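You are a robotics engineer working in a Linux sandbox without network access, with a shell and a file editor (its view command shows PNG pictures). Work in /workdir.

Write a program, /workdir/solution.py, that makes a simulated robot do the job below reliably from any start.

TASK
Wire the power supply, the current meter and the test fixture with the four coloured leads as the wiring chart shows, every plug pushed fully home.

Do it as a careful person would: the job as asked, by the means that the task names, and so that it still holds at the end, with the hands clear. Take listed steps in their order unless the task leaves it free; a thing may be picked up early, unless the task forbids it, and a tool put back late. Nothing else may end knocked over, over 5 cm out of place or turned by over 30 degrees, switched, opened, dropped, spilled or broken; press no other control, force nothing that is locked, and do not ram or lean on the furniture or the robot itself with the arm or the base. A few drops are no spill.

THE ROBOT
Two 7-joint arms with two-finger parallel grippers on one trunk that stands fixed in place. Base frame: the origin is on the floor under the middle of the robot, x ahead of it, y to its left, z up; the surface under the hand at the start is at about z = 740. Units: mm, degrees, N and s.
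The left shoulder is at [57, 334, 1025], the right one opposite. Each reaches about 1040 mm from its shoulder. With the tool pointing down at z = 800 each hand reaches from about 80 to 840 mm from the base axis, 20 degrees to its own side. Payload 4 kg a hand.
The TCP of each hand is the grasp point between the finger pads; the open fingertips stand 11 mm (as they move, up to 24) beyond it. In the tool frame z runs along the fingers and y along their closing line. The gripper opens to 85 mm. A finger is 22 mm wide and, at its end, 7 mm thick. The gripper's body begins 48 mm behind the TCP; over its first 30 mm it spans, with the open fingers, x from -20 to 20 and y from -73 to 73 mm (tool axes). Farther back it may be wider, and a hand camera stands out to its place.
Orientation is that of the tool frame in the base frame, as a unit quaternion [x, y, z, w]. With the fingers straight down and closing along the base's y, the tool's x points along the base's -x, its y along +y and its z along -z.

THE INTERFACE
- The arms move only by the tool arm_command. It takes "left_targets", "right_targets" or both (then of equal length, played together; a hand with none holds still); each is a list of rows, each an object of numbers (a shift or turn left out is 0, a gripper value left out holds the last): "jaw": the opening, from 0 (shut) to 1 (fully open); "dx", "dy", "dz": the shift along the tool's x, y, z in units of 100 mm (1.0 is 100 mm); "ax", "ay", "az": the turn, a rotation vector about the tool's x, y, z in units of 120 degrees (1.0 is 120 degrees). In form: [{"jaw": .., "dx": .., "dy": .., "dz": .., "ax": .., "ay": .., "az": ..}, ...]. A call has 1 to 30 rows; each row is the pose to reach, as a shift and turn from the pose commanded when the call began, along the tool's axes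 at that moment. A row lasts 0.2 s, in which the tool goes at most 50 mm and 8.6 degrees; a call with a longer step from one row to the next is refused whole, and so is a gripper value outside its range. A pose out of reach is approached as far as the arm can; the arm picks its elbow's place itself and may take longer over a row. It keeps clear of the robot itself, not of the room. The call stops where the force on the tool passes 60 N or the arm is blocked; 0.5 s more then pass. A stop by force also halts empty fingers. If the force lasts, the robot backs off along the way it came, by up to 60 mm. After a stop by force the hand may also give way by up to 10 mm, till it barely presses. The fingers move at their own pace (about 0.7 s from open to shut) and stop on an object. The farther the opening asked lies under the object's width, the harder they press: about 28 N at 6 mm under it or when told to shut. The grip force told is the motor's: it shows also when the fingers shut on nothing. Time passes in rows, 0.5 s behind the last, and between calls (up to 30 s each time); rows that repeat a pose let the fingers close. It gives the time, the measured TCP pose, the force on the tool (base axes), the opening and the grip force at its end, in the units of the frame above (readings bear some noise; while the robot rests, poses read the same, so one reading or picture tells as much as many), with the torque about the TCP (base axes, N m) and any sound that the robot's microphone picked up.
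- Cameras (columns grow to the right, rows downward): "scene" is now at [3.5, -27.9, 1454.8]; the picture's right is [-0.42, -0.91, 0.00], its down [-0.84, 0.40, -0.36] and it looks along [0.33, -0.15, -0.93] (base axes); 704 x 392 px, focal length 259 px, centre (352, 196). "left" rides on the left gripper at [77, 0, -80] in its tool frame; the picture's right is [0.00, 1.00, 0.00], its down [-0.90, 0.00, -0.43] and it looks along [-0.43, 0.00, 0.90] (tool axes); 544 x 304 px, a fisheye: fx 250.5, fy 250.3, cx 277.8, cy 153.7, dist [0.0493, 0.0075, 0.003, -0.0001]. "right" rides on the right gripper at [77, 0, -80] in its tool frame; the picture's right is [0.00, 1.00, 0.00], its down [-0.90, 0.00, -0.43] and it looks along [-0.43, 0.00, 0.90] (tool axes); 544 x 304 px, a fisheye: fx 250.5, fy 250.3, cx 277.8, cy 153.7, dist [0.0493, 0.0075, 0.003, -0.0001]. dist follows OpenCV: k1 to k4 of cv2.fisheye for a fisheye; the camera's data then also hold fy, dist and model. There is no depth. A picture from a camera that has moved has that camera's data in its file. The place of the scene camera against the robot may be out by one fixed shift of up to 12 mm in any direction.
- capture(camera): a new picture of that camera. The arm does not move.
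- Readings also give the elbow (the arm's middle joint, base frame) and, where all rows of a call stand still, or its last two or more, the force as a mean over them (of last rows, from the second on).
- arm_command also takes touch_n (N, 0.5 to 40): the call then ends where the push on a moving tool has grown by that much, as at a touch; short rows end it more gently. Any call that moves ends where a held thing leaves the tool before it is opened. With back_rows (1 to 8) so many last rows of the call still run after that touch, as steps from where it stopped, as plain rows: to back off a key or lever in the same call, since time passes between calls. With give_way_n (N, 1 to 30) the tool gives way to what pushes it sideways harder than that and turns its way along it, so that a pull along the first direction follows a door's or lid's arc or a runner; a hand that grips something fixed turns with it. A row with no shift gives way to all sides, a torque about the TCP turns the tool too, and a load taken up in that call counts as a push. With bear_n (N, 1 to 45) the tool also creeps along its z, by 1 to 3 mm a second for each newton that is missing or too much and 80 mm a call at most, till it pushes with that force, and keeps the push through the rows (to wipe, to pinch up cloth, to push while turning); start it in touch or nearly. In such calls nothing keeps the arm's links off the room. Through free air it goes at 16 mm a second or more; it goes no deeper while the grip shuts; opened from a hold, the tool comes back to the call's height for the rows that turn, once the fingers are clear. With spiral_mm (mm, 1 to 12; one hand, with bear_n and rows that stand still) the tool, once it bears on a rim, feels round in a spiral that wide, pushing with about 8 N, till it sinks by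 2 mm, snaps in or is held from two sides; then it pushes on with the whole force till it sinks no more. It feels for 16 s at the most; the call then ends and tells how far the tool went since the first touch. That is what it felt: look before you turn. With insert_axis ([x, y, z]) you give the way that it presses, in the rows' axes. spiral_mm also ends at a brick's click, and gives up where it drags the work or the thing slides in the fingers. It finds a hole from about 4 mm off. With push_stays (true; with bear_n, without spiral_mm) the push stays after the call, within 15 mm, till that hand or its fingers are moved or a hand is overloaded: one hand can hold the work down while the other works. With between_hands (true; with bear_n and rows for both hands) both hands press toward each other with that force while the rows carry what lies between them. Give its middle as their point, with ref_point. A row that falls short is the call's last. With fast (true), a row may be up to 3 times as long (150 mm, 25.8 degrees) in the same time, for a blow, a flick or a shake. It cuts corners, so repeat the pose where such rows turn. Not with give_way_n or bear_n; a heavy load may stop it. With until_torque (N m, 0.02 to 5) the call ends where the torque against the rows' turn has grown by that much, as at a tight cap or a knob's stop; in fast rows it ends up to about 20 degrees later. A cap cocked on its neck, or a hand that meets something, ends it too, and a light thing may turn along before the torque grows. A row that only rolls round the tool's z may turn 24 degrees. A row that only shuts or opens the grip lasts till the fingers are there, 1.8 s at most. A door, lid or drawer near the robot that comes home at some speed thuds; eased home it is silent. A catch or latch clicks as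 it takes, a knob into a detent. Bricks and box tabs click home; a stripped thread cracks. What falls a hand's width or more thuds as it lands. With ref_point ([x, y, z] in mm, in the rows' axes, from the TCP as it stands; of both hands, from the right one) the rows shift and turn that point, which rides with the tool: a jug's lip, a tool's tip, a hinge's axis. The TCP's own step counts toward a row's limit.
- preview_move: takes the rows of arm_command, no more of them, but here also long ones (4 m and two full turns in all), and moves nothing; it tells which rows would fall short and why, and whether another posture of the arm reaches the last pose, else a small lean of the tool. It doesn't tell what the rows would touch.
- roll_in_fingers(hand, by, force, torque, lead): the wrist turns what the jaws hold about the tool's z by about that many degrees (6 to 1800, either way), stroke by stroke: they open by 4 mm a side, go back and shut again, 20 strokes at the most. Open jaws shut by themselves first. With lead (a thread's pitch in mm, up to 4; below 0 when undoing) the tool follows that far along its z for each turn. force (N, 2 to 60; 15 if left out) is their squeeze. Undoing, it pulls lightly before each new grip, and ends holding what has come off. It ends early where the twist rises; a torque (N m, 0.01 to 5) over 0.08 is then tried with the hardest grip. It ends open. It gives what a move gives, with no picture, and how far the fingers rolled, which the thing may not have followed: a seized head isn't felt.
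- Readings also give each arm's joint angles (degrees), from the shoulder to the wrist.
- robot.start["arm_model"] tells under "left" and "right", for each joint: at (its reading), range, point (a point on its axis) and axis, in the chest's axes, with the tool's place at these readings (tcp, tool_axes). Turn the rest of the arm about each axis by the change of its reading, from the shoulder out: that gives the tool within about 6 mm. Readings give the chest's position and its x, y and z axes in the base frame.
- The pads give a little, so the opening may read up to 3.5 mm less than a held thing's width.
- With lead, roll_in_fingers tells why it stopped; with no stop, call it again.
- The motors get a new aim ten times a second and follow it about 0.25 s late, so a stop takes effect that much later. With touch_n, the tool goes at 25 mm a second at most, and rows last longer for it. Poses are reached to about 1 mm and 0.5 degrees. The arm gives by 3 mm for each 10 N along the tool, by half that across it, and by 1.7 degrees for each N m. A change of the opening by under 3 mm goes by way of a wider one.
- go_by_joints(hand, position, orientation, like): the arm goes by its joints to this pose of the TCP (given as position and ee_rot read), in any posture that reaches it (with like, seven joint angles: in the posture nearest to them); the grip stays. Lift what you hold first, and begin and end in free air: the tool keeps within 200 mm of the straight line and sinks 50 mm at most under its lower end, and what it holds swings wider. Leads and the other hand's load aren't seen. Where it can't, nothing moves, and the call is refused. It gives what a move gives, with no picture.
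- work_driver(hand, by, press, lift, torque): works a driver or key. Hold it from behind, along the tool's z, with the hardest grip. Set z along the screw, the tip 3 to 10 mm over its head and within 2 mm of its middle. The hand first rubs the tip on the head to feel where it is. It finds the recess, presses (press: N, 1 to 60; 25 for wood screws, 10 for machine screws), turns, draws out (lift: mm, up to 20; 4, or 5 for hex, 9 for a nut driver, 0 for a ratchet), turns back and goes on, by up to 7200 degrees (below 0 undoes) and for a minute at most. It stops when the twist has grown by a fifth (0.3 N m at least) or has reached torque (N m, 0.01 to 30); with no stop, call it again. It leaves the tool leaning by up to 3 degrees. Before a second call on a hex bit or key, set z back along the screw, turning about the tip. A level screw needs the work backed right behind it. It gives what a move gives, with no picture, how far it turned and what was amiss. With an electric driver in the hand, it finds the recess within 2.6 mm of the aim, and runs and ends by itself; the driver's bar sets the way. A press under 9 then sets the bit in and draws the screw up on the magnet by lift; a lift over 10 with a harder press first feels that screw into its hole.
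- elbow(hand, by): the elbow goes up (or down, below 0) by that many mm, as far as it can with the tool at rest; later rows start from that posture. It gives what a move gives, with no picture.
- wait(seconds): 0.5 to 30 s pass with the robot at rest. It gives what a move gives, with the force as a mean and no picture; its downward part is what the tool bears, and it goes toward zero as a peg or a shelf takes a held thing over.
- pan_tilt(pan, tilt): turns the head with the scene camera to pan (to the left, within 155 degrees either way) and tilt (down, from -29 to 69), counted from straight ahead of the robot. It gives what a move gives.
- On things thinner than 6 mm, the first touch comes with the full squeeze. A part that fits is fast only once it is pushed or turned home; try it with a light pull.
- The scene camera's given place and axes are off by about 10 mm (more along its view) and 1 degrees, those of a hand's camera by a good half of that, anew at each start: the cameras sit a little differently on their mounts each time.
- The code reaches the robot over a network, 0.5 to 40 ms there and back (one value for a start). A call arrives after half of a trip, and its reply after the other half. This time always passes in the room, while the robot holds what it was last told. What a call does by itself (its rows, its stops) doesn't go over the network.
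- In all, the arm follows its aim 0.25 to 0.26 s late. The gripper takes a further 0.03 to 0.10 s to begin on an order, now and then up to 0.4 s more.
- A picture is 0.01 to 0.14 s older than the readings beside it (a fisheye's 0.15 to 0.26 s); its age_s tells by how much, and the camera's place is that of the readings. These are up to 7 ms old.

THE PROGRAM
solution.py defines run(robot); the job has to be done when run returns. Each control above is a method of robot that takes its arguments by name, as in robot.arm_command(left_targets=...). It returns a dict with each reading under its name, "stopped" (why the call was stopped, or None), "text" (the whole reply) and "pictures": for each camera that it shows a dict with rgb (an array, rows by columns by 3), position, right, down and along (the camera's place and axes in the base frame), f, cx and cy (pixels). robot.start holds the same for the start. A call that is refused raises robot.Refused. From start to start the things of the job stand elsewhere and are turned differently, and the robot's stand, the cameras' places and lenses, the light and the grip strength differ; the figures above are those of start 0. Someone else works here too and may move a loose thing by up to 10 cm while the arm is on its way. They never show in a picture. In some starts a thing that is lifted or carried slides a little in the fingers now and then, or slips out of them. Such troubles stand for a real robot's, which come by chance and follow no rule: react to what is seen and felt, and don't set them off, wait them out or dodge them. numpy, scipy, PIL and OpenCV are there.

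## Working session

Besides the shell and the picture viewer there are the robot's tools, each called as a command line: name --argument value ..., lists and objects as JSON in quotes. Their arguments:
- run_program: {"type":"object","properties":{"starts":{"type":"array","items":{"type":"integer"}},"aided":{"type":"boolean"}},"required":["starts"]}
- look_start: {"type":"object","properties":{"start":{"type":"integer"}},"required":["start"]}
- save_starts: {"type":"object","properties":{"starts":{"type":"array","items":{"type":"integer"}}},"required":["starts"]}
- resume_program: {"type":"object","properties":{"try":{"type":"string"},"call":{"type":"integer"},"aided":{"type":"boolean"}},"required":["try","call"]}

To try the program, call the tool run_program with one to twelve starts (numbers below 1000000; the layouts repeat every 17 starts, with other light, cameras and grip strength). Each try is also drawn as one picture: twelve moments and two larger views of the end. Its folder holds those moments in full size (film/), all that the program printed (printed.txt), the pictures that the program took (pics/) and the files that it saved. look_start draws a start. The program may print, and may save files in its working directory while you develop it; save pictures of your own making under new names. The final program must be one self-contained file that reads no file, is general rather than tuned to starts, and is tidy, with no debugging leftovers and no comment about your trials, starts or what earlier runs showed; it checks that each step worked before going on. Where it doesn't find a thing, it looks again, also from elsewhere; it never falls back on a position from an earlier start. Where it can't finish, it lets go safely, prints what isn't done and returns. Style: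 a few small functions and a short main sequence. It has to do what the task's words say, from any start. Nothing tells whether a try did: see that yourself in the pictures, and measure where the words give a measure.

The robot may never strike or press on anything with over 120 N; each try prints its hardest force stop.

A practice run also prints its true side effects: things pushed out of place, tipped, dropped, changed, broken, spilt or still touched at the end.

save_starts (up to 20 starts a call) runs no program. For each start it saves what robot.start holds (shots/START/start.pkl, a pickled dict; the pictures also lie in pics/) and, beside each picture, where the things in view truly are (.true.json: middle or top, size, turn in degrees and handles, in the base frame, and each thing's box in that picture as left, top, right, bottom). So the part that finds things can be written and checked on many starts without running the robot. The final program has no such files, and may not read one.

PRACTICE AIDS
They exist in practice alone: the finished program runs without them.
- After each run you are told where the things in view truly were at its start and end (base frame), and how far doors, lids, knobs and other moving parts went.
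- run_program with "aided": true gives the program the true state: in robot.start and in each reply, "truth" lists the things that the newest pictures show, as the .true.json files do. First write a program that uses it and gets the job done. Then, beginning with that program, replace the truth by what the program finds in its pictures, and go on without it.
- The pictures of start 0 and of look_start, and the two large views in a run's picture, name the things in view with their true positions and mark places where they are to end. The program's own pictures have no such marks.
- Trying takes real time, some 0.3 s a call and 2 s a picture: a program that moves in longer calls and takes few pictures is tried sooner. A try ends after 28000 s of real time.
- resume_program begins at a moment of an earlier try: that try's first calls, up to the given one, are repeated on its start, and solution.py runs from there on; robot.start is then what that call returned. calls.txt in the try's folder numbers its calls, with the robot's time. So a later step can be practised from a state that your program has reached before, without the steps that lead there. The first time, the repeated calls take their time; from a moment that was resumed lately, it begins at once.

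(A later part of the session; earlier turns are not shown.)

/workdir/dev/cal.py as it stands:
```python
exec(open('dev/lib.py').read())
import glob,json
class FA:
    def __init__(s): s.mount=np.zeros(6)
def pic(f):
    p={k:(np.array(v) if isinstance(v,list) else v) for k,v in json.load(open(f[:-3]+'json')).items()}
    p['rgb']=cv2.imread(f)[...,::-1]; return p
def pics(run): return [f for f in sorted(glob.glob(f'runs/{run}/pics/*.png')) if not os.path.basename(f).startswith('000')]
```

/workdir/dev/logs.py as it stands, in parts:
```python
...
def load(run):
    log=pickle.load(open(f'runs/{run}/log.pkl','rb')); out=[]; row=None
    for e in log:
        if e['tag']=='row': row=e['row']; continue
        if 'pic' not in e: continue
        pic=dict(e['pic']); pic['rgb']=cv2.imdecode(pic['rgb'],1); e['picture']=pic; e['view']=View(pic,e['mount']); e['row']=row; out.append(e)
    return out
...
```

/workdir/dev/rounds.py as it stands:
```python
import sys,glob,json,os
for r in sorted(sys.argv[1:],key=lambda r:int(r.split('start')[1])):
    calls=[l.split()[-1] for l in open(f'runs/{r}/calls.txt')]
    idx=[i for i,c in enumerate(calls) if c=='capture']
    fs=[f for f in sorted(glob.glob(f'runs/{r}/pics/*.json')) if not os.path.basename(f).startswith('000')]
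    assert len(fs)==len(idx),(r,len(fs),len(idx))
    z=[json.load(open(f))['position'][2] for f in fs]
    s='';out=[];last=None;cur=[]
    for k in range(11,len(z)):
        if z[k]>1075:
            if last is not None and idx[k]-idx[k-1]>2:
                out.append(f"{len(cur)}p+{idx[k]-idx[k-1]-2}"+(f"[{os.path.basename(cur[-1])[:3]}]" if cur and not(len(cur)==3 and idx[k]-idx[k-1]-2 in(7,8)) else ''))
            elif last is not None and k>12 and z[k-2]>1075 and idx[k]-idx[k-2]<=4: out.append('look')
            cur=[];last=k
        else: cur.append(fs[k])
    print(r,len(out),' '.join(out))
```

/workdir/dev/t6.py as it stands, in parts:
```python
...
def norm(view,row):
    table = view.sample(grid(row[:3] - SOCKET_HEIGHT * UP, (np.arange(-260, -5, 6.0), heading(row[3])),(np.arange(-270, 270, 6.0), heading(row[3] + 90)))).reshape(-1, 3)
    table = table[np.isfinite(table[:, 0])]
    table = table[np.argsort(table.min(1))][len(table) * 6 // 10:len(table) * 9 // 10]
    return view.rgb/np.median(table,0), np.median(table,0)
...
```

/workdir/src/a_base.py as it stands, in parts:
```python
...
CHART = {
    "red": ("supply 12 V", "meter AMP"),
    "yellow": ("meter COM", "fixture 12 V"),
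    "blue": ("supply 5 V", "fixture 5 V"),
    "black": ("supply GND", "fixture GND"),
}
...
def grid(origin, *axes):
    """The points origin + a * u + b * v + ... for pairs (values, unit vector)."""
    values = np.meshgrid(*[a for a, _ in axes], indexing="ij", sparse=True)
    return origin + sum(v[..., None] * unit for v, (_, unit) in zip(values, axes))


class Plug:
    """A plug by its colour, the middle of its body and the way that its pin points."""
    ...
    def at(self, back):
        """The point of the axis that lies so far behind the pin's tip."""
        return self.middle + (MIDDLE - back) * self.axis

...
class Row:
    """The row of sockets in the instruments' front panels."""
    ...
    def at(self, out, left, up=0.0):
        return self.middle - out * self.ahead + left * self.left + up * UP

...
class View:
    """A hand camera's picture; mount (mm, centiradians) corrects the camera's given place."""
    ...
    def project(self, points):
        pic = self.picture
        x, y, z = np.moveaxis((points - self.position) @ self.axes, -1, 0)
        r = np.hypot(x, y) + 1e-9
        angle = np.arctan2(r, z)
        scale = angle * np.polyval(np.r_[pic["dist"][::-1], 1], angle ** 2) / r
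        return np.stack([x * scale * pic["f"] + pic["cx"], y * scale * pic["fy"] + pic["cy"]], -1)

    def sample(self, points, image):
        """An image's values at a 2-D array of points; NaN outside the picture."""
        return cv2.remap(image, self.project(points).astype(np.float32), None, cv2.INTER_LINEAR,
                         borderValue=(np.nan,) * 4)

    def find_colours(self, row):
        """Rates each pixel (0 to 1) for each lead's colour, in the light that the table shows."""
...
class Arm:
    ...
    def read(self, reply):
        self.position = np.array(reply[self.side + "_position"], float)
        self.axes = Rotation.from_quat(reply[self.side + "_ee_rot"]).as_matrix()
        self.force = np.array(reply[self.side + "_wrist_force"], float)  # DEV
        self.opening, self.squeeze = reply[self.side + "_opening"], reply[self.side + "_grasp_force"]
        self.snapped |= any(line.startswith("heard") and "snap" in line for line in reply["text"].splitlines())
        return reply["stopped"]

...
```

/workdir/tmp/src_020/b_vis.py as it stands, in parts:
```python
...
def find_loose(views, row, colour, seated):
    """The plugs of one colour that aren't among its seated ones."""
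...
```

```bash
cd /workdir; cat > dev/t34.py <<'E'
exec(open('dev/cal.py').read())
from multiprocessing import Pool
cv2.setNumThreads(1)
X={0:505,1:605,2:605,3:505,4:555,5:505,6:555,7:555,8:555,9:505,10:605,11:505,12:505,13:505,14:505,15:505,16:605}
Y={1:63,2:-37,3:113,4:-87,8:-37,10:-87}
def job(a):
    n,side=a; f=f'shots/{n}/pics/000_{side}.png'
    row=Row(np.array([X[n%17],Y.get(n%17,13),775.]),0.)
    v=View(pic(f),np.zeros(6)).find_colours(row)
    T=[t for t in json.load(open(f[:-3]+'true.json'))['things'] if t['name'].endswith(' plug')]
    tab=v.sample(grid(row.at(0,0,-35),(np.arange(5,260,6.),-row.ahead),(np.arange(-270,270,6.),row.left)),v.rgb).reshape(-1,3); tab=tab[np.isfinite(tab[:,0])]
    tab=tab[np.argsort(tab.min(1))][len(tab)*6//10:len(tab)*9//10]; white=np.median(tab,0)
    g=v.rgb.mean(2); noise=np.median(np.abs(g-cv2.blur(g,(3,3))))
    gb=cv2.GaussianBlur(g,(0,0),1.5); gr=lambda a:np.percentile(np.hypot(cv2.Sobel(a,-1,1,0),cv2.Sobel(a,-1,0,1)),99.5); sharp=gr(g)/gr(gb)
    res=[]
    for c in CHART:
        found=find_loose([v],row,c,[])
        for t in T:
            if t['name']!=c+' plug': continue
            b=t['box']
            if b[0]<20 or b[2]>524 or b[1]<25 or b[3]>280: continue
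            p=Plug(c,np.array(t['centre']),t['yaw']+90); p=Plug(c,p.middle-8*p.axis,p.yaw)
            d=np.linalg.norm(p.middle-v.position)
            q=min(found,key=p.distance,default=None); ok=q is not None and np.linalg.norm((p.middle-q.middle)[:2])<25 and abs((q.yaw-p.yaw+180)%360-180)<20
            val=np.nanmean(v.sample(q.at(np.arange(22,42.)[None,:,None]),v.maps[c])) if ok else np.nan
            res.append((c,d,q.score if ok else 0,val,v.project(p.middle)))
    return dict(n=n,side=side,white=white,noise=noise,sharp=sharp,res=res)
with Pool(2) as p: R=p.map(job,[(n,s) for n in range(1000,1140) for s in('left','right')])
pickle.dump(R,open('tmp/light.pkl','wb'))
E
export OMP_NUM_THREADS=1 OPENBLAS_NUM_THREADS=1; time python3 dev/t34.py 2>&1 | tail -5
```

```text
real	5m35.428s
user	10m29.116s
sys	0m3.385s
```

```bash
cd /workdir; cat > dev/t35.py <<'E'
import pickle,numpy as np
np.set_printoptions(precision=2,suppress=True,linewidth=200,legacy='1.25')
R=pickle.load(open('tmp/light.pkl','rb'))
def ext(name,f,k=4):
    v=np.array([f(r) for r in R]); o=[i for i in np.argsort(v) if np.isfinite(v[i])]
    s=lambda idx:' '.join(f"{R[i]['n']}{R[i]['side'][0]}:{v[i]:.2f}" for i in idx)
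    print(name,'med %.2f'%np.nanmedian(v),'| low',s(o[:k]),'| high',s(o[::-1][:k]))
ext('bright',lambda r:r['white'].mean()); ext('r/b',lambda r:r['white'][0]/r['white'][2]); ext('g',lambda r:2*r['white'][1]/(r['white'][0]+r['white'][2])); ext('noise',lambda r:r['noise']/r['white'].mean()*100); ext('sharp',lambda r:r['sharp'])
for c in('red','yellow','blue','black'):
    a=np.array([x[1:4] for r in R for x in r['res'] if x[0]==c and x[1]<450])
    print(c,len(a),'missed',(a[:,1]==0).sum(),'score pct',np.percentile(a[a[:,1]>0,1],[1,5,50]),'val pct',np.nanpercentile(a[:,2],[1,5,50]))
    ext('  val',lambda r:max([x[3] for x in r['res'] if x[0]==c and x[1]<450 and x[2]>0],default=np.nan))
    print('  missed',[(r['n'],r['n']%17,r['side'][0],round(x[1]),x[4].round().tolist()) for r in R for x in r['res'] if x[0]==c and x[1]<450 and x[2]==0][:14])
E
python3 dev/t35.py
```

```text
bright med 163.80 | low 1017l:119.45 1064r:122.00 1049l:124.90 1005l:125.73 | high 1063l:230.53 1050r:218.73 1026r:218.38 1098l:217.85
r/b med 0.98 | low 1080l:0.82 1082r:0.82 1070l:0.85 1132l:0.85 | high 1055l:1.48 1062l:1.39 1133r:1.21 1118r:1.17
g med 1.01 | low 1062l:0.95 1004r:0.97 1137l:0.98 1100r:0.98 | high 1055r:1.07 1123r:1.05 1011r:1.05 1079r:1.04
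noise med 0.54 | low 1098l:0.36 1063l:0.37 1003r:0.37 1070l:0.38 | high 1083l:0.78 1068r:0.78 1016r:0.74 1061r:0.74
sharp med 1.84 | low 1107l:1.45 1128l:1.49 1109l:1.50 1079l:1.50 | high 1018r:2.48 1031r:2.35 1083l:2.31 1061r:2.29
red 211 missed 0 score pct [0.96 0.97 0.98] val pct [0.91 0.92 0.96]
  val med 0.96 | low 1062r:0.90 1125l:0.90 1034r:0.91 1101r:0.92 | high 1013l:1.00 1002r:1.00 1106l:1.00 1011l:0.99
  missed []
yellow 165 missed 0 score pct [0.96 0.97 0.98] val pct [0.84 0.88 0.95]
  val med 0.96 | low 1016r:0.70 1001r:0.85 1088r:0.88 1008r:0.88 | high 1023r:1.00 1019r:1.00 1030r:1.00 1027r:1.00
  missed []
blue 193 missed 0 score pct [0.97 0.97 0.98] val pct [0.93 0.95 0.98]
  val med 0.98 | low 1033l:0.93 1070l:0.94 1137l:0.95 1105l:0.95 | high 1089r:1.00 1107l:1.00 1091l:1.00 1005l:1.00
  missed []
black 177 missed 2 score pct [0.89 0.92 0.96] val pct [0.6  0.66 0.87]
  val med 0.91 | low 1035r:0.63 1094r:0.66 1046r:0.66 1072r:0.66 | high 1055l:1.00 1030r:1.00 1072l:1.00 1026l:1.00
  missed [(1080, 9, 'l', 439, [159.0, 71.0]), (1109, 4, 'l', 439, [141.0, 72.0])]
```

run_program --starts '[161803,1055,1062,1063,1017,1107,1016,1035,1083,1080,1109,1128]'

```text
start 161803: the program ran to its end; ended at 487 s after 263 calls; force stops 0; side effects: none; picture: runs/029_start161803/film.png
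truly, at the start (base frame, mm): blue lead middle [296.0, 181.0, 742.0]; blue plug middle [421.0, 214.0, 746.0], turned -93.0 degrees; blue plug middle [417.0, 136.0, 746.0], turned -93.0 degrees; red lead middle [302.0, 73.0, 742.0]; red plug middle [430.0, 95.0, 746.0], turned -98.0 degrees; red plug middle [419.0, 17.0, 746.0], turned -98.0 degrees; black lead middle [318.0, -52.0, 742.0]; black plug middle [440.0, -13.0, 746.0], turned -90.0 degrees; black plug middle [440.0, -91.0, 746.0], turned -90.0 degrees; yellow lead middle [324.0, -193.0, 742.0]; yellow plug middle [443.0, -144.0, 746.0], turned -85.0 degrees; yellow plug middle [450.0, -222.0, 746.0], turned -85.0 degrees; flash module middle [404.0, 340.0, 767.0], turned -90.0 degrees; thumb nut middle [344.0, 310.0, 764.0], turned -90.0 degrees; wiring chart middle [730.0, -19.0, 873.0], turned -92.0 degrees; large heat sink middle [505.0, 335.0, 755.0], turned -90.0 degrees
truly, at the end (base frame, mm): blue lead middle [394.0, 35.0, 764.0]; blue plug middle [497.0, -83.0, 776.0], turned -90.0 degrees; blue plug middle [497.0, 143.0, 776.0], turned -90.0 degrees; red lead middle [391.0, 76.0, 760.0]; red plug middle [497.0, 177.0, 776.0], turned -90.0 degrees; red plug middle [497.0, 47.0, 776.0], turned -90.0 degrees; black lead middle [389.0, -5.0, 759.0]; black plug middle [497.0, 109.0, 776.0], turned -90.0 degrees; black plug middle [497.0, -117.0, 776.0], turned -90.0 degrees; yellow lead middle [399.0, -69.0, 764.0]; yellow plug middle [497.0, -151.0, 776.0], turned -90.0 degrees; yellow plug middle [497.0, 13.0, 776.0], turned -90.0 degrees; mainboard middle [435.0, 515.0, 762.0], turned -90.0 degrees; brown mailer left back ear middle [446.0, -457.0, 741.0], turned to 0.0 degrees (shut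 90.0, open 0.0); brown mailer left outer wall middle [364.0, -447.0, 741.0], turned to -0.0 degrees (shut 90.0, open 0.0); flash module middle [404.0, 340.0, 767.0], turned -90.0 degrees
truly, parts that move: brown mailer left inner wall turns from 90 (shut) to 0 (open) degrees: 0 at the start, 0 to 0 on the way, 0 at the end; brown mailer left back ear turns from 90 (shut) to 0 (open) degrees: 0 at the start, 0 to 0 on the way, 0 at the end; brown mailer left outer wall turns from 90 (shut) to 0 (open) degrees: -0 at the start, -0 to -0 on the way, -0 at the end; brown mailer left wall top turns from 90 (shut) to 0 (open) degrees: 0 at the start, 0 to 0 on the way, 0 at the end; brown mailer back wall turns from 90 (shut) to 0 (open) degrees: -0 at the start, -0 to -0 on the way, -0 at the end
All four leads are plugged in as the chart shows.

start 1055: the program ran to its end; ended at 735 s after 367 calls; force stops 0; side effects: none; picture: runs/029_start1055/film.png
truly, at the start (base frame, mm): blue lead middle [419.0, 115.0, 744.0]; blue plug middle [522.0, 191.0, 746.0], turned -74.0 degrees; blue plug middle [550.0, 114.0, 746.0], turned -75.0 degrees; red lead middle [400.0, 116.0, 743.0]; red plug middle [526.0, 154.0, 746.0], turned -86.0 degrees; red plug middle [520.0, 73.0, 746.0], turned -94.0 degrees; black lead middle [308.0, 99.0, 740.0]; black plug middle [443.0, 114.0, 746.0], turned -96.0 degrees; black plug middle [415.0, 45.0, 746.0], turned -96.0 degrees; yellow lead middle [416.0, -58.0, 742.0]; yellow plug middle [542.0, -85.0, 746.0], turned -120.0 degrees; yellow plug middle [504.0, -153.0, 746.0], turned -120.0 degrees; thumb nut middle [444.0, 360.0, 764.0], turned -90.0 degrees; thumb nut middle [398.0, 360.0, 764.0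], turned -90.0 degrees; flash module middle [504.0, 390.0, 767.0], turned -90.0 degrees; processor middle [406.0, 414.0, 761.0], turned -90.0 degrees
truly, at the end (base frame, mm): blue lead middle [506.0, 63.0, 770.0]; blue plug middle [597.0, -33.0, 776.0], turned -90.0 degrees; blue plug middle [597.0, 193.0, 776.0], turned -90.0 degrees; red lead middle [478.0, 164.0, 757.0]; red plug middle [597.0, 227.0, 776.0], turned -90.0 degrees; red plug middle [597.0, 97.0, 776.0], turned -90.0 degrees; black lead middle [492.0, 51.0, 769.0]; black plug middle [597.0, -67.0, 776.0], turned -90.0 degrees; black plug middle [597.0, 159.0, 776.0], turned 91.0 degrees; yellow lead middle [500.0, -18.0, 765.0]; yellow plug middle [598.0, -101.0, 776.0], turned -90.0 degrees; yellow plug middle [597.0, 63.0, 776.0], turned -90.0 degrees; processor middle [406.0, 414.0, 761.0], turned -90.0 degrees; clock cell middle [458.0, 417.0, 758.0], turned -90.0 degrees; thumb nut middle [398.0, 360.0, 764.0], turned -90.0 degrees; thumb nut middle [444.0, 361.0, 764.0], turned -90.0 degrees
truly, parts that move: brown mailer front wall turns from 90 (shut) to 0 (open) degrees: 0 at the start, 0 to 0 on the way, 0 at the end; brown mailer left front ear turns from 90 (shut) to 0 (open) degrees: -0 at the start, -0 to -0 on the way, -0 at the end; brown mailer left outer wall turns from 90 (shut) to 0 (open) degrees: -0 at the start, -0 to -0 on the way, -0 at the end; brown mailer left inner wall turns from 90 (shut) to 0 (open) degrees: 0 at the start, 0 to 0 on the way, 0 at the end; brown mailer left wall top turns from 90 (shut) to 0 (open) degrees: 0 at the start, 0 to 0 on the way, 0 at the end
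All four leads are plugged in as the chart shows.

start 1062: the program ran to its end; ended at 483 s after 272 calls; force stops 0; side effects: none; picture: runs/029_start1062/film.png
truly, at the start (base frame, mm): blue lead middle [343.0, 136.0, 744.0]; blue plug middle [466.0, 172.0, 746.0], turned -89.0 degrees; blue plug middle [466.0, 94.0, 746.0], turned -92.0 degrees; red lead middle [340.0, 63.0, 742.0]; red plug middle [465.0, 30.0, 746.0], turned -122.0 degrees; red plug middle [423.0, -36.0, 746.0], turned -122.0 degrees; black lead middle [383.0, -87.0, 743.0]; black plug middle [508.0, -56.0, 746.0], turned -94.0 degrees; black plug middle [503.0, -134.0, 746.0], turned -94.0 degrees; yellow lead middle [390.0, -119.0, 742.0]; yellow plug middle [524.0, -89.0, 746.0], turned -89.0 degrees; yellow plug middle [501.0, -166.0, 746.0], turned -95.0 degrees; thumb nut middle [394.0, 260.0, 764.0], turned -90.0 degrees; thumb nut middle [348.0, 260.0, 764.0], turned -90.0 degrees; flash module middle [454.0, 290.0, 767.0], turned -90.0 degrees; clock cell middle [408.0, 316.0, 758.0], turned -90.0 degrees
truly, at the end (base frame, mm): blue lead middle [444.0, -13.0, 765.0]; blue plug middle [547.0, -133.0, 776.0], turned -90.0 degrees; blue plug middle [547.0, 93.0, 776.0], turned -90.0 degrees; red lead middle [440.0, 26.0, 760.0]; red plug middle [547.0, 127.0, 776.0], turned -90.0 degrees; red plug middle [547.0, -3.0, 776.0], turned -90.0 degrees; black lead middle [439.0, -52.0, 759.0]; black plug middle [547.0, 59.0, 776.0], turned -90.0 degrees; black plug middle [548.0, -167.0, 776.0], turned -90.0 degrees; yellow lead middle [451.0, -117.0, 762.0]; yellow plug middle [547.0, -201.0, 776.0], turned -90.0 degrees; yellow plug middle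 [547.0, -37.0, 776.0], turned -90.0 degrees; brown mailer left wall top middle [414.0, -464.0, 741.0], turned to 0.0 degrees (shut 90.0, open 0.0); brown mailer left outer wall middle [414.0, -497.0, 741.0], turned to -0.0 degrees (shut 90.0, open 0.0); mainboard middle [485.0, 465.0, 762.0], turned -90.0 degrees; brown mailer left inner wall middle [414.0, -432.0, 741.0], turned to 0.0 degrees (shut 90.0, open 0.0)
truly, parts that move: brown mailer left inner wall turns from 90 (shut) to 0 (open) degrees: 0 at the start, 0 to 0 on the way, 0 at the end; brown mailer left wall top turns from 90 (shut) to 0 (open) degrees: 0 at the start, 0 to 0 on the way, 0 at the end; brown mailer left outer wall turns from 90 (shut) to 0 (open) degrees: -0 at the start, -0 to -0 on the way, -0 at the end; brown mailer left back ear turns from 90 (shut) to 0 (open) degrees: 0 at the start, 0 to 0 on the way, 0 at the end
All four leads are plugged in as the chart shows.

start 1063: the program ran to its end; ended at 527 s after 262 calls; force stops 0; side effects: none; picture: runs/029_start1063/film.png
truly, at the start (base frame, mm): blue lead middle [281.0, 145.0, 742.0]; blue plug middle [380.0, 226.0, 746.0], turned -66.0 degrees; blue plug middle [412.0, 155.0, 746.0], turned -70.0 degrees; red lead middle [255.0, 121.0, 745.0]; red plug middle [377.0, 175.0, 746.0], turned -83.0 degrees; red plug middle [376.0, 102.0, 746.0], turned -75.0 degrees; black lead middle [323.0, 50.0, 742.0]; black plug middle [454.0, 45.0, 746.0], turned -105.0 degrees; black plug middle [424.0, -27.0, 746.0], turned -111.0 degrees; yellow lead middle [256.0, -151.0, 742.0]; yellow plug middle [340.0, -52.0, 746.0], turned -58.0 degrees; yellow plug middle [381.0, -118.0, 746.0], turned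 -58.0 degrees; remote middle [500.0, -287.0, 748.0], turned -4.0 degrees; flash module middle [404.0, 340.0, 767.0], turned -90.0 degrees; large heat sink middle [505.0, 335.0, 755.0], turned -90.0 degrees; wiring chart middle [733.0, -73.0, 873.0], turned -87.0 degrees
truly, at the end (base frame, mm): blue lead middle [397.0, 32.0, 767.0]; blue plug middle [497.0, -83.0, 776.0], turned -90.0 degrees; blue plug middle [497.0, 143.0, 776.0], turned -90.0 degrees; red lead middle [378.0, 114.0, 757.0]; red plug middle [497.0, 177.0, 776.0], turned -90.0 degrees; red plug middle [497.0, 47.0, 776.0], turned -90.0 degrees; black lead middle [391.0, 0.0, 763.0]; black plug middle [497.0, -117.0, 776.0], turned -90.0 degrees; black plug middle [497.0, 109.0, 776.0], turned 90.0 degrees; yellow lead middle [379.0, -68.0, 765.0]; yellow plug middle [497.0, 13.0, 776.0], turned -90.0 degrees; yellow plug middle [497.0, -151.0, 776.0], turned -90.0 degrees; mainboard middle [435.0, 515.0, 762.0], turned -90.0 degrees; brown mailer left back ear middle [446.0, -457.0, 741.0], turned to 0.0 degrees (shut 90.0, open 0.0); brown mailer left outer wall middle [364.0, -447.0, 741.0], turned to -0.0 degrees (shut 90.0, open 0.0); flash module middle [404.0, 340.0, 767.0], turned -90.0 degrees
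truly, parts that move: brown mailer left back ear turns from 90 (shut) to 0 (open) degrees: 0 at the start, 0 to 0 on the way, 0 at the end; brown mailer left outer wall turns from 90 (shut) to 0 (open) degrees: -0 at the start, -0 to -0 on the way, -0 at the end; brown mailer left wall top turns from 90 (shut) to 0 (open) degrees: 0 at the start, 0 to 0 on the way, 0 at the end; brown mailer back wall turns from 90 (shut) to 0 (open) degrees: -0 at the start, -0 to -0 on the way, -0 at the end; brown mailer left inner wall turns from 90 (shut) to 0 (open) degrees: 0 at the start, 0 to 0 on the way, 0 at the end
All four leads are plugged in as the chart shows.

start 1017: the program ran to its end; ended at 472 s after 250 calls; force stops 0; side effects: none; picture: runs/029_start1017/film.png
truly, at the start (base frame, mm): blue lead middle [296.0, 181.0, 742.0]; blue plug middle [420.0, 214.0, 746.0], turned -93.0 degrees; blue plug middle [417.0, 136.0, 746.0], turned -93.0 degrees; red lead middle [302.0, 73.0, 742.0]; red plug middle [430.0, 95.0, 746.0], turned -98.0 degrees; red plug middle [419.0, 18.0, 746.0], turned -98.0 degrees; black lead middle [318.0, -52.0, 742.0]; black plug middle [440.0, -13.0, 746.0], turned -90.0 degrees; black plug middle [441.0, -91.0, 746.0], turned -90.0 degrees; yellow lead middle [324.0, -193.0, 742.0]; yellow plug middle [443.0, -144.0, 746.0], turned -85.0 degrees; yellow plug middle [450.0, -222.0, 746.0], turned -85.0 degrees; flash module middle [404.0, 340.0, 767.0], turned -90.0 degrees; large heat sink middle [505.0, 335.0, 755.0], turned -90.0 degrees; thumb nut middle [344.0, 310.0, 764.0], turned -90.0 degrees; clock cell middle [358.0, 366.0, 758.0], turned -90.0 degrees
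truly, at the end (base frame, mm): blue lead middle [393.0, 36.0, 764.0]; blue plug middle [497.0, -83.0, 776.0], turned -90.0 degrees; blue plug middle [497.0, 143.0, 776.0], turned -90.0 degrees; red lead middle [390.0, 76.0, 760.0]; red plug middle [497.0, 177.0, 776.0], turned -90.0 degrees; red plug middle [497.0, 47.0, 776.0], turned -90.0 degrees; black lead middle [389.0, -4.0, 759.0]; black plug middle [497.0, 109.0, 776.0], turned -90.0 degrees; black plug middle [497.0, -117.0, 776.0], turned -90.0 degrees; yellow lead middle [400.0, -72.0, 760.0]; yellow plug middle [497.0, -151.0, 776.0], turned -90.0 degrees; yellow plug middle [497.0, 13.0, 776.0], turned -90.0 degrees; mainboard middle [435.0, 515.0, 762.0], turned -90.0 degrees; brown mailer left back ear middle [446.0, -456.0, 741.0], turned to 0.0 degrees (shut 90.0, open 0.0); brown mailer left outer wall middle [364.0, -447.0, 741.0], turned to -0.0 degrees (shut 90.0, open 0.0); flash module middle [404.0, 340.0, 767.0], turned -90.0 degrees
truly, parts that move: brown mailer left back ear turns from 90 (shut) to 0 (open) degrees: 0 at the start, 0 to 0 on the way, 0 at the end; brown mailer left outer wall turns from 90 (shut) to 0 (open) degrees: -0 at the start, -0 to -0 on the way, -0 at the end; brown mailer left wall top turns from 90 (shut) to 0 (open) degrees: 0 at the start, 0 to 0 on the way, 0 at the end; brown mailer back wall turns from 90 (shut) to 0 (open) degrees: -0 at the start, -0 to -0 on the way, -0 at the end; brown mailer left inner wall turns from 90 (shut) to 0 (open) degrees: 0 at the start, 0 to 0 on the way, 0 at the end
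All four leads are plugged in as the chart shows.

start 1107: the program ran to its end; ended at 491 s after 247 calls; force stops 0; side effects: none; picture: runs/029_start1107/film.png
truly, at the start (base frame, mm): blue lead middle [373.0, 174.0, 742.0]; blue plug middle [502.0, 181.0, 746.0], turned -105.0 degrees; blue plug middle [482.0, 105.0, 746.0], turned -105.0 degrees; red lead middle [408.0, 9.0, 742.0]; red plug middle [526.0, 63.0, 746.0], turned -83.0 degrees; red plug middle [536.0, -14.0, 746.0], turned -83.0 degrees; black lead middle [347.0, -38.0, 743.0]; black plug middle [462.0, 20.0, 746.0], turned -81.0 degrees; black plug middle [475.0, -57.0, 746.0], turned -81.0 degrees; yellow lead middle [328.0, -157.0, 742.0]; yellow plug middle [452.0, -121.0, 746.0], turned -92.0 degrees; yellow plug middle [450.0, -199.0, 746.0], turned -92.0 degrees; thumb nut middle [444.0, 260.0, 764.0], turned -90.0 degrees; flash module middle [504.0, 290.0, 767.0], turned -90.0 degrees; thumb nut middle [398.0, 260.0, 764.0], turned -90.0 degrees; clock cell middle [458.0, 316.0, 758.0], turned -90.0 degrees
truly, at the end (base frame, mm): blue lead middle [499.0, -18.0, 767.0]; blue plug middle [597.0, -133.0, 776.0], turned -90.0 degrees; blue plug middle [597.0, 93.0, 776.0], turned -90.0 degrees; red lead middle [478.0, 62.0, 757.0]; red plug middle [597.0, 127.0, 776.0], turned -90.0 degrees; red plug middle [597.0, -3.0, 776.0], turned -90.0 degrees; black lead middle [491.0, -52.0, 764.0]; black plug middle [597.0, -167.0, 776.0], turned -90.0 degrees; black plug middle [597.0, 59.0, 776.0], turned 91.0 degrees; yellow lead middle [480.0, -113.0, 763.0]; yellow plug middle [597.0, -37.0, 776.0], turned -90.0 degrees; yellow plug middle [597.0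, -201.0, 776.0], turned -90.0 degrees; brown mailer left front ear middle [383.0, -506.0, 741.0], turned to -0.0 degrees (shut 90.0, open 0.0); brown mailer left wall top middle [464.0, -464.0, 741.0], turned to 0.0 degrees (shut 90.0, open 0.0); brown mailer left outer wall middle [464.0, -497.0, 741.0], turned to -0.0 degrees (shut 90.0, open 0.0); brown mailer left inner wall middle [464.0, -432.0, 741.0], turned to 0.0 degrees (shut 90.0, open 0.0)
truly, parts that move: brown mailer left inner wall turns from 90 (shut) to 0 (open) degrees: 0 at the start, 0 to 0 on the way, 0 at the end; brown mailer left front ear turns from 90 (shut) to 0 (open) degrees: -0 at the start, -0 to -0 on the way, -0 at the end; brown mailer left outer wall turns from 90 (shut) to 0 (open) degrees: -0 at the start, -0 to -0 on the way, -0 at the end; brown mailer left wall top turns from 90 (shut) to 0 (open) degrees: 0 at the start, 0 to 0 on the way, 0 at the end
All four leads are plugged in as the chart shows.

start 1016: the program ran to its end; ended at 483 s after 268 calls; force stops 0; side effects: none; picture: runs/029_start1016/film.png
truly, at the start (base frame, mm): blue lead middle [335.0, 158.0, 743.0]; blue plug middle [427.0, 259.0, 746.0], turned -53.0 degrees; blue plug middle [452.0, 186.0, 746.0], turned -57.0 degrees; red lead middle [322.0, 83.0, 744.0]; red plug middle [458.0, 103.0, 746.0], turned -96.0 degrees; red plug middle [429.0, 37.0, 746.0], turned -90.0 degrees; black lead middle [306.0, -97.0, 746.0]; black plug middle [400.0, -13.0, 746.0], turned -65.0 degrees; black plug middle [433.0, -83.0, 746.0], turned -65.0 degrees; yellow lead middle [235.0, -119.0, 742.0]; yellow plug middle [363.0, -135.0, 746.0], turned -115.0 degrees; yellow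 plug middle [330.0, -206.0, 746.0], turned -115.0 degrees; thumb nut middle [344.0, 310.0, 764.0], turned -90.0 degrees; flash module middle [404.0, 340.0, 767.0], turned -90.0 degrees; thumb nut middle [298.0, 310.0, 764.0], turned -90.0 degrees; large heat sink middle [505.0, 335.0, 755.0], turned -90.0 degrees
truly, at the end (base frame, mm): blue lead middle [393.0, 35.0, 765.0]; blue plug middle [497.0, -83.0, 776.0], turned -90.0 degrees; blue plug middle [497.0, 143.0, 776.0], turned -90.0 degrees; red lead middle [391.0, 76.0, 760.0]; red plug middle [497.0, 177.0, 776.0], turned -90.0 degrees; red plug middle [497.0, 47.0, 776.0], turned -90.0 degrees; black lead middle [389.0, -3.0, 759.0]; black plug middle [497.0, 109.0, 776.0], turned -90.0 degrees; black plug middle [497.0, -117.0, 776.0], turned -90.0 degrees; yellow lead middle [401.0, -68.0, 764.0]; yellow plug middle [497.0, -151.0, 776.0], turned -90.0 degrees; yellow plug middle [497.0, 13.0, 776.0], turned -90.0 degrees; mainboard middle [435.0, 515.0, 762.0], turned -90.0 degrees; brown mailer left back ear middle [446.0, -457.0, 741.0], turned to 0.0 degrees (shut 90.0, open 0.0); brown mailer left outer wall middle [364.0, -447.0, 741.0], turned to -0.0 degrees (shut 90.0, open 0.0); flash module middle [404.0, 340.0, 767.0], turned -90.0 degrees
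truly, parts that move: brown mailer left inner wall turns from 90 (shut) to 0 (open) degrees: 0 at the start, 0 to 0 on the way, 0 at the end; brown mailer left back ear turns from 90 (shut) to 0 (open) degrees: 0 at the start, 0 to 0 on the way, 0 at the end; brown mailer left outer wall turns from 90 (shut) to 0 (open) degrees: -0 at the start, -0 to -0 on the way, -0 at the end; brown mailer left wall top turns from 90 (shut) to 0 (open) degrees: 0 at the start, 0 to 0 on the way, 0 at the end; brown mailer back wall turns from 90 (shut) to 0 (open) degrees: -0 at the start, -0 to -0 on the way, -0 at the end; brown mailer left front ear turns from 90 (shut) to 0 (open) degrees: -0 at the start, -0 to -0 on the way, -0 at the end
All four leads are plugged in as the chart shows.

start 1035: the program ran to its end; ended at 448 s after 255 calls; force stops 0; side effects: none; picture: runs/029_start1035/film.png
truly, at the start (base frame, mm): blue lead middle [289.0, 174.0, 742.0]; blue plug middle [409.0, 223.0, 746.0], turned -85.0 degrees; blue plug middle [415.0, 145.0, 746.0], turned -85.0 degrees; red lead middle [308.0, 43.0, 742.0]; red plug middle [426.0, 96.0, 746.0], turned -83.0 degrees; red plug middle [435.0, 18.0, 746.0], turned -83.0 degrees; black lead middle [281.0, -50.0, 742.0]; black plug middle [406.0, -17.0, 746.0], turned -93.0 degrees; black plug middle [402.0, -95.0, 746.0], turned -93.0 degrees; yellow lead middle [249.0, -168.0, 742.0]; yellow plug middle [374.0, -138.0, 746.0], turned -94.0 degrees; yellow plug middle [368.0, -216.0, 746.0], turned -94.0 degrees; large heat sink middle [505.0, 335.0, 755.0], turned -90.0 degrees; flash module middle [404.0, 340.0, 767.0], turned -90.0 degrees; thumb nut middle [344.0, 310.0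, 764.0], turned -90.0 degrees; clock cell middle [358.0, 366.0, 758.0], turned -90.0 degrees
truly, at the end (base frame, mm): blue lead middle [399.0, 31.0, 767.0]; blue plug middle [497.0, -83.0, 776.0], turned -90.0 degrees; blue plug middle [497.0, 143.0, 776.0], turned -90.0 degrees; red lead middle [378.0, 114.0, 758.0]; red plug middle [497.0, 177.0, 776.0], turned -90.0 degrees; red plug middle [497.0, 47.0, 776.0], turned -90.0 degrees; black lead middle [389.0, -4.0, 759.0]; black plug middle [497.0, 109.0, 776.0], turned -90.0 degrees; black plug middle [497.0, -117.0, 776.0], turned -90.0 degrees; yellow lead middle [381.0, -68.0, 757.0]; yellow plug middle [497.0, 13.0, 776.0], turned -90.0 degrees; yellow plug middle [498.0, -151.0, 776.0], turned -90.0 degrees; mainboard middle [435.0, 515.0, 762.0], turned -90.0 degrees; brown mailer left back ear middle [446.0, -456.0, 741.0], turned to 0.0 degrees (shut 90.0, open 0.0); brown mailer left outer wall middle [364.0, -447.0, 741.0], turned to -0.0 degrees (shut 90.0, open 0.0); flash module middle [404.0, 340.0, 767.0], turned -90.0 degrees
truly, parts that move: brown mailer left inner wall turns from 90 (shut) to 0 (open) degrees: 0 at the start, 0 to 0 on the way, 0 at the end; brown mailer left back ear turns from 90 (shut) to 0 (open) degrees: 0 at the start, 0 to 0 on the way, 0 at the end; brown mailer left outer wall turns from 90 (shut) to 0 (open) degrees: -0 at the start, -0 to -0 on the way, -0 at the end; brown mailer left wall top turns from 90 (shut) to 0 (open) degrees: 0 at the start, 0 to 0 on the way, 0 at the end; brown mailer back wall turns from 90 (shut) to 0 (open) degrees: -0 at the start, -0 to -0 on the way, -0 at the end; brown mailer left front ear turns from 90 (shut) to 0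 (open) degrees: -0 at the start, -0 to -0 on the way, -0 at the end
All four leads are plugged in as the chart shows.

start 1083: the program ran to its end; ended at 474 s after 260 calls; force stops 0; side effects: none; picture: runs/029_start1083/film.png
truly, at the start (base frame, mm): blue lead middle [330.0, 210.0, 742.0]; blue plug middle [459.0, 217.0, 746.0], turned -105.0 degrees; blue plug middle [439.0, 141.0, 746.0], turned -105.0 degrees; red lead middle [335.0, 65.0, 742.0]; red plug middle [459.0, 101.0, 746.0], turned -91.0 degrees; red plug middle [457.0, 23.0, 746.0], turned -91.0 degrees; black lead middle [246.0, -91.0, 742.0]; black plug middle [349.0, -12.0, 746.0], turned -70.0 degrees; black plug middle [375.0, -86.0, 746.0], turned -70.0 degrees; yellow lead middle [252.0, -198.0, 742.0]; yellow plug middle [372.0, -151.0, 746.0], turned -86.0 degrees; yellow plug middle [377.0, -229.0, 746.0], turned -86.0 degrees; flash module middle [404.0, 340.0, 767.0], turned -90.0 degrees; large heat sink middle [505.0, 335.0, 755.0], turned -90.0 degrees; thumb nut middle [344.0, 310.0, 764.0], turned -90.0 degrees; clock cell middle [358.0, 366.0, 758.0], turned -90.0 degrees
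truly, at the end (base frame, mm): blue lead middle [394.0, 37.0, 765.0]; blue plug middle [497.0, -83.0, 776.0], turned -90.0 degrees; blue plug middle [497.0, 143.0, 776.0], turned -90.0 degrees; red lead middle [390.0, 76.0, 761.0]; red plug middle [497.0, 177.0, 776.0], turned -90.0 degrees; red plug middle [497.0, 47.0, 776.0], turned -90.0 degrees; black lead middle [389.0, -6.0, 759.0]; black plug middle [497.0, 109.0, 776.0], turned -90.0 degrees; black plug middle [497.0, -117.0, 776.0], turned -90.0 degrees; yellow lead middle [380.0, -68.0, 758.0]; yellow plug middle [497.0, 13.0, 776.0], turned -90.0 degrees; yellow plug middle [497.0, -151.0, 776.0], turned -90.0 degrees; mainboard middle [435.0, 515.0, 762.0], turned -90.0 degrees; brown mailer left back ear middle [446.0, -456.0, 741.0], turned to 0.0 degrees (shut 90.0, open 0.0); brown mailer left outer wall middle [364.0, -447.0, 741.0], turned to -0.0 degrees (shut 90.0, open 0.0); flash module middle [404.0, 340.0, 767.0], turned -90.0 degrees
truly, parts that move: brown mailer left back ear turns from 90 (shut) to 0 (open) degrees: 0 at the start, 0 to 0 on the way, 0 at the end; brown mailer left outer wall turns from 90 (shut) to 0 (open) degrees: -0 at the start, -0 to -0 on the way, -0 at the end; brown mailer left wall top turns from 90 (shut) to 0 (open) degrees: 0 at the start, 0 to 0 on the way, 0 at the end; brown mailer back wall turns from 90 (shut) to 0 (open) degrees: -0 at the start, -0 to -0 on the way, -0 at the end; brown mailer left inner wall turns from 90 (shut) to 0 (open) degrees: 0 at the start, 0 to 0 on the way, 0 at the end; brown mailer left front ear turns from 90 (shut) to 0 (open) degrees: -0 at the start, -0 to -0 on the way, -0 at the end
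All four leads are plugged in as the chart shows.

start 1080: the program ran to its end; ended at 547 s after 273 calls; force stops 0; side effects: none; picture: runs/029_start1080/film.png
truly, at the start (base frame, mm): blue lead middle [281.0, 145.0, 742.0]; blue plug middle [380.0, 226.0, 746.0], turned -66.0 degrees; blue plug middle [412.0, 155.0, 746.0], turned -70.0 degrees; red lead middle [255.0, 121.0, 745.0]; red plug middle [377.0, 175.0, 746.0], turned -83.0 degrees; red plug middle [376.0, 102.0, 746.0], turned -75.0 degrees; black lead middle [323.0, 50.0, 742.0]; black plug middle [454.0, 45.0, 746.0], turned -105.0 degrees; black plug middle [424.0, -27.0, 746.0], turned -111.0 degrees; yellow lead middle [256.0, -151.0, 742.0]; yellow plug middle [340.0, -52.0, 746.0], turned -58.0 degrees; yellow plug middle [381.0, -118.0, 746.0], turned -58.0 degrees; flash module middle [404.0, 340.0, 767.0], turned -90.0 degrees; large heat sink middle [505.0, 335.0, 755.0], turned -90.0 degrees; thumb nut middle [344.0, 310.0, 764.0], turned -90.0 degrees; clock cell middle [358.0, 366.0, 758.0], turned -90.0 degrees
truly, at the end (base frame, mm): blue lead middle [403.0, 29.0, 768.0]; blue plug middle [497.0, -83.0, 776.0], turned -90.0 degrees; blue plug middle [497.0, 143.0, 776.0], turned -90.0 degrees; red lead middle [378.0, 112.0, 758.0]; red plug middle [497.0, 177.0, 776.0], turned -90.0 degrees; red plug middle [497.0, 47.0, 776.0], turned -90.0 degrees; black lead middle [412.0, -1.0, 764.0]; black plug middle [497.0, -117.0, 776.0], turned -90.0 degrees; black plug middle [497.0, 109.0, 776.0], turned -90.0 degrees; yellow lead middle [381.0, -71.0, 758.0]; yellow plug middle [497.0, 13.0, 776.0], turned -90.0 degrees; yellow plug middle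 [497.0, -151.0, 776.0], turned -90.0 degrees; mainboard middle [435.0, 515.0, 762.0], turned -90.0 degrees; brown mailer left back ear middle [446.0, -457.0, 741.0], turned to 0.0 degrees (shut 90.0, open 0.0); brown mailer left outer wall middle [364.0, -447.0, 741.0], turned to -0.0 degrees (shut 90.0, open 0.0); flash module middle [404.0, 340.0, 767.0], turned -90.0 degrees
truly, parts that move: brown mailer left back ear turns from 90 (shut) to 0 (open) degrees: 0 at the start, 0 to 0 on the way, 0 at the end; brown mailer left outer wall turns from 90 (shut) to 0 (open) degrees: -0 at the start, -0 to -0 on the way, -0 at the end; brown mailer left wall top turns from 90 (shut) to 0 (open) degrees: 0 at the start, 0 to 0 on the way, 0 at the end; brown mailer back wall turns from 90 (shut) to 0 (open) degrees: -0 at the start, -0 to -0 on the way, -0 at the end; brown mailer left inner wall turns from 90 (shut) to 0 (open) degrees: 0 at the start, 0 to 0 on the way, 0 at the end
All four leads are plugged in as the chart shows.

start 1109: the program ran to its end; ended at 468 s after 249 calls; force stops 0; side effects: none; picture: runs/029_start1109/film.png
truly, at the start (base frame, mm): blue lead middle [336.0, 140.0, 742.0]; blue plug middle [465.0, 134.0, 746.0], turned -110.0 degrees; blue plug middle [438.0, 61.0, 746.0], turned -110.0 degrees; red lead middle [385.0, -2.0, 742.0]; red plug middle [501.0, 62.0, 746.0], turned -84.0 degrees; red plug middle [509.0, -15.0, 746.0], turned -84.0 degrees; black lead middle [323.0, -207.0, 742.0]; black plug middle [413.0, -116.0, 746.0], turned -65.0 degrees; black plug middle [451.0, -184.0, 746.0], turned -63.0 degrees; yellow lead middle [316.0, -253.0, 744.0]; yellow plug middle [445.0, -255.0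, 746.0], turned -100.0 degrees; yellow plug middle [426.0, -311.0, 746.0], turned -102.0 degrees; remote middle [550.0, -387.0, 748.0], turned -4.0 degrees; thumb nut middle [394.0, 210.0, 764.0], turned -90.0 degrees; cartridge middle [540.0, -480.0, 748.0], turned -86.0 degrees; flash module middle [454.0, 240.0, 767.0], turned -90.0 degrees
truly, at the end (base frame, mm): blue lead middle [449.0, -69.0, 767.0]; blue plug middle [548.0, -183.0, 776.0], turned -90.0 degrees; blue plug middle [547.0, 43.0, 776.0], turned -90.0 degrees; red lead middle [443.0, 11.0, 759.0]; red plug middle [547.0, -53.0, 776.0], turned -90.0 degrees; red plug middle [547.0, 77.0, 776.0], turned -90.0 degrees; black lead middle [439.0, -102.0, 759.0]; black plug middle [547.0, 9.0, 776.0], turned -90.0 degrees; black plug middle [548.0, -217.0, 776.0], turned -90.0 degrees; yellow lead middle [431.0, -168.0, 758.0]; yellow plug middle [547.0, -87.0, 776.0], turned -90.0 degrees; yellow plug middle [547.0, -251.0, 776.0], turned -90.0 degrees; brown mailer left inner wall middle [414.0, -482.0, 741.0], turned to 0.0 degrees (shut 90.0, open 0.0); brown mailer left wall top middle [414.0, -514.0, 741.0], turned to 0.0 degrees (shut 90.0, open 0.0); brown mailer left outer wall middle [414.0, -547.0, 741.0], turned to -0.0 degrees (shut 90.0, open 0.0); mainboard middle [485.0, 415.0, 762.0], turned -90.0 degrees
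truly, parts that move: brown mailer left inner wall turns from 90 (shut) to 0 (open) degrees: 0 at the start, 0 to 0 on the way, 0 at the end; brown mailer left wall top turns from 90 (shut) to 0 (open) degrees: 0 at the start, 0 to 0 on the way, 0 at the end; brown mailer left outer wall turns from 90 (shut) to 0 (open) degrees: -0 at the start, -0 to -0 on the way, -0 at the end; brown mailer left front ear turns from 90 (shut) to 0 (open) degrees: -0 at the start, -0 to -0 on the way, -0 at the end
All four leads are plugged in as the chart shows.

start 1128: the program ran to its end; ended at 462 s after 264 calls; force stops 0; side effects: none; picture: runs/029_start1128/film.png
truly, at the start (base frame, mm): blue lead middle [365.0, 216.0, 742.0]; blue plug middle [494.0, 215.0, 746.0], turned -108.0 degrees; blue plug middle [470.0, 141.0, 746.0], turned -108.0 degrees; red lead middle [350.0, 43.0, 742.0]; red plug middle [468.0, 95.0, 746.0], turned -83.0 degrees; red plug middle [476.0, 18.0, 746.0], turned -84.0 degrees; black lead middle [368.0, -52.0, 742.0]; black plug middle [490.0, -13.0, 746.0], turned -90.0 degrees; black plug middle [491.0, -91.0, 746.0], turned -90.0 degrees; yellow lead middle [392.0, -207.0, 742.0]; yellow plug middle [511.0, -158.0, 746.0], turned -86.0 degrees; yellow plug middle [517.0, -236.0, 746.0], turned -86.0 degrees; flash module middle [454.0, 340.0, 767.0], turned -90.0 degrees; thumb nut middle [394.0, 310.0, 764.0], turned -90.0 degrees; thumb nut middle [348.0, 310.0, 764.0], turned -90.0 degrees; clock cell middle [408.0, 366.0, 758.0], turned -90.0 degrees
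truly, at the end (base frame, mm): blue lead middle [448.0, 36.0, 765.0]; blue plug middle [547.0, -83.0, 776.0], turned -91.0 degrees; blue plug middle [547.0, 143.0, 776.0], turned -90.0 degrees; red lead middle [442.0, 74.0, 761.0]; red plug middle [547.0, 177.0, 776.0], turned -90.0 degrees; red plug middle [547.0, 47.0, 776.0], turned -90.0 degrees; black lead middle [439.0, -5.0, 759.0]; black plug middle [547.0, 109.0, 776.0], turned -90.0 degrees; black plug middle [547.0, -117.0, 776.0], turned -90.0 degrees; yellow lead middle [450.0, -72.0, 761.0]; yellow plug middle [547.0, -151.0, 776.0], turned -90.0 degrees; yellow plug middle [547.0, 13.0, 776.0], turned -90.0 degrees; brown mailer left outer wall middle [414.0, -447.0, 741.0], turned to -0.0 degrees (shut 90.0, open 0.0); mainboard middle [485.0, 515.0, 762.0], turned -90.0 degrees; clock cell middle [408.0, 366.0, 758.0], turned -90.0 degrees; brown mailer left wall top middle [414.0, -414.0, 741.0], turned to 0.0 degrees (shut 90.0, open 0.0)
truly, parts that move: brown mailer left inner wall turns from 90 (shut) to 0 (open) degrees: 0 at the start, 0 to 0 on the way, 0 at the end; brown mailer left outer wall turns from 90 (shut) to 0 (open) degrees: -0 at the start, -0 to -0 on the way, -0 at the end; brown mailer left wall top turns from 90 (shut) to 0 (open) degrees: 0 at the start, 0 to 0 on the way, 0 at the end; brown mailer left back ear turns from 90 (shut) to 0 (open) degrees: 0 at the start, 0 to 0 on the way, 0 at the end
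All four leads are plugged in as the chart shows.
```

```bash
cd /workdir; cp solution.py tmp/final_029.py; cp -r src tmp/src_029; sed -i 's/not(len(cur)==3 and idx\[k\]-idx\[k-1\]-2 in(7,8))/not(len(cur)==3 and idx[k]-idx[k-1]-2 in(7,8,9,10))/' dev/rounds.py; python3 dev/rounds.py $(ls runs | grep ^029); cat > dev/sv.py <<'E'
import cv2,glob,numpy as np,os,json,sys
r=sys.argv[1]; side=float(sys.argv[2]); cols=int(sys.argv[3])
fs=[f for f in sorted(glob.glob(f'runs/{r}/pics/*.png')) if not os.path.basename(f).startswith('000')][11:]
P=[json.load(open(f[:-3]+'json'))['position'] for f in fs]
sv=[(f,p) for f,p in zip(fs,P) if p[2]>1075]
sel=[max(sv[i:i+2],key=lambda x:side*x[1][1])[0] for i in range(0,len(sv),2)]
if len(sys.argv)>4: sel=[sel[int(k)] for k in sys.argv[4:]]
ims=[]
for f in sel:
    im=cv2.imread(f)[::-1,::-1][50:304,92:452].copy(); cv2.putText(im,os.path.basename(f),(5,15),0,0.5,(0,0,255),2); ims.append(im)
ims+=[ims[0]*0]*(-len(ims)%cols)
cv2.imwrite('tmp/a.png',np.vstack([np.hstack(ims[i:i+cols]) for i in range(0,len(ims),cols)]))
E
python3 dev/sv.py 029_start1055 1 4
```

```text
029_start1016 9 2p+8[045] 3p+10 3p+10 3p+10 3p+10 3p+10 3p+10 3p+10 3p+10
029_start1017 8 3p+10 3p+10 3p+10 3p+10 3p+7 3p+10 3p+10 3p+7
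029_start1035 8 3p+10 3p+10 3p+10 3p+10 3p+10 3p+10 3p+9 3p+10
029_start1055 16 2p+10[045] 3p+10 3p+10 3p+10 2p+4[161] 2p+5[177] 0p+6 2p+5[204] 2p+6[220] 0p+12 0p+10 3p+10 3p+9 3p+10 3p+8 3p+8
029_start1062 9 2p+11[045] 3p+10 3p+8 3p+9 3p+10 3p+9 3p+10 3p+10 3p+10
029_start1063 9 3p+7 3p+9 3p+10 2p+8[137] 3p+10 3p+8 3p+8 3p+10 3p+10
029_start1080 9 3p+8 3p+10 2p+12[110] 3p+8 3p+10 3p+8 3p+10 3p+10 3p+10
029_start1083 8 3p+9 3p+10 3p+10 3p+10 3p+9 3p+10 3p+10 3p+8
029_start1107 8 3p+10 3p+8 3p+8 3p+10 3p+8 3p+9 3p+10 3p+10
029_start1109 8 3p+10 3p+10 3p+10 3p+8 3p+10 3p+9 3p+10 3p+9
029_start1128 9 3p+10 3p+10 3p+10 3p+10 3p+10 3p+10 0p+13 3p+10 3p+10
029_start161803 9 3p+8 3p+9 3p+10 3p+10 3p+10 3p+10 0p+12 3p+10 3p+10
```

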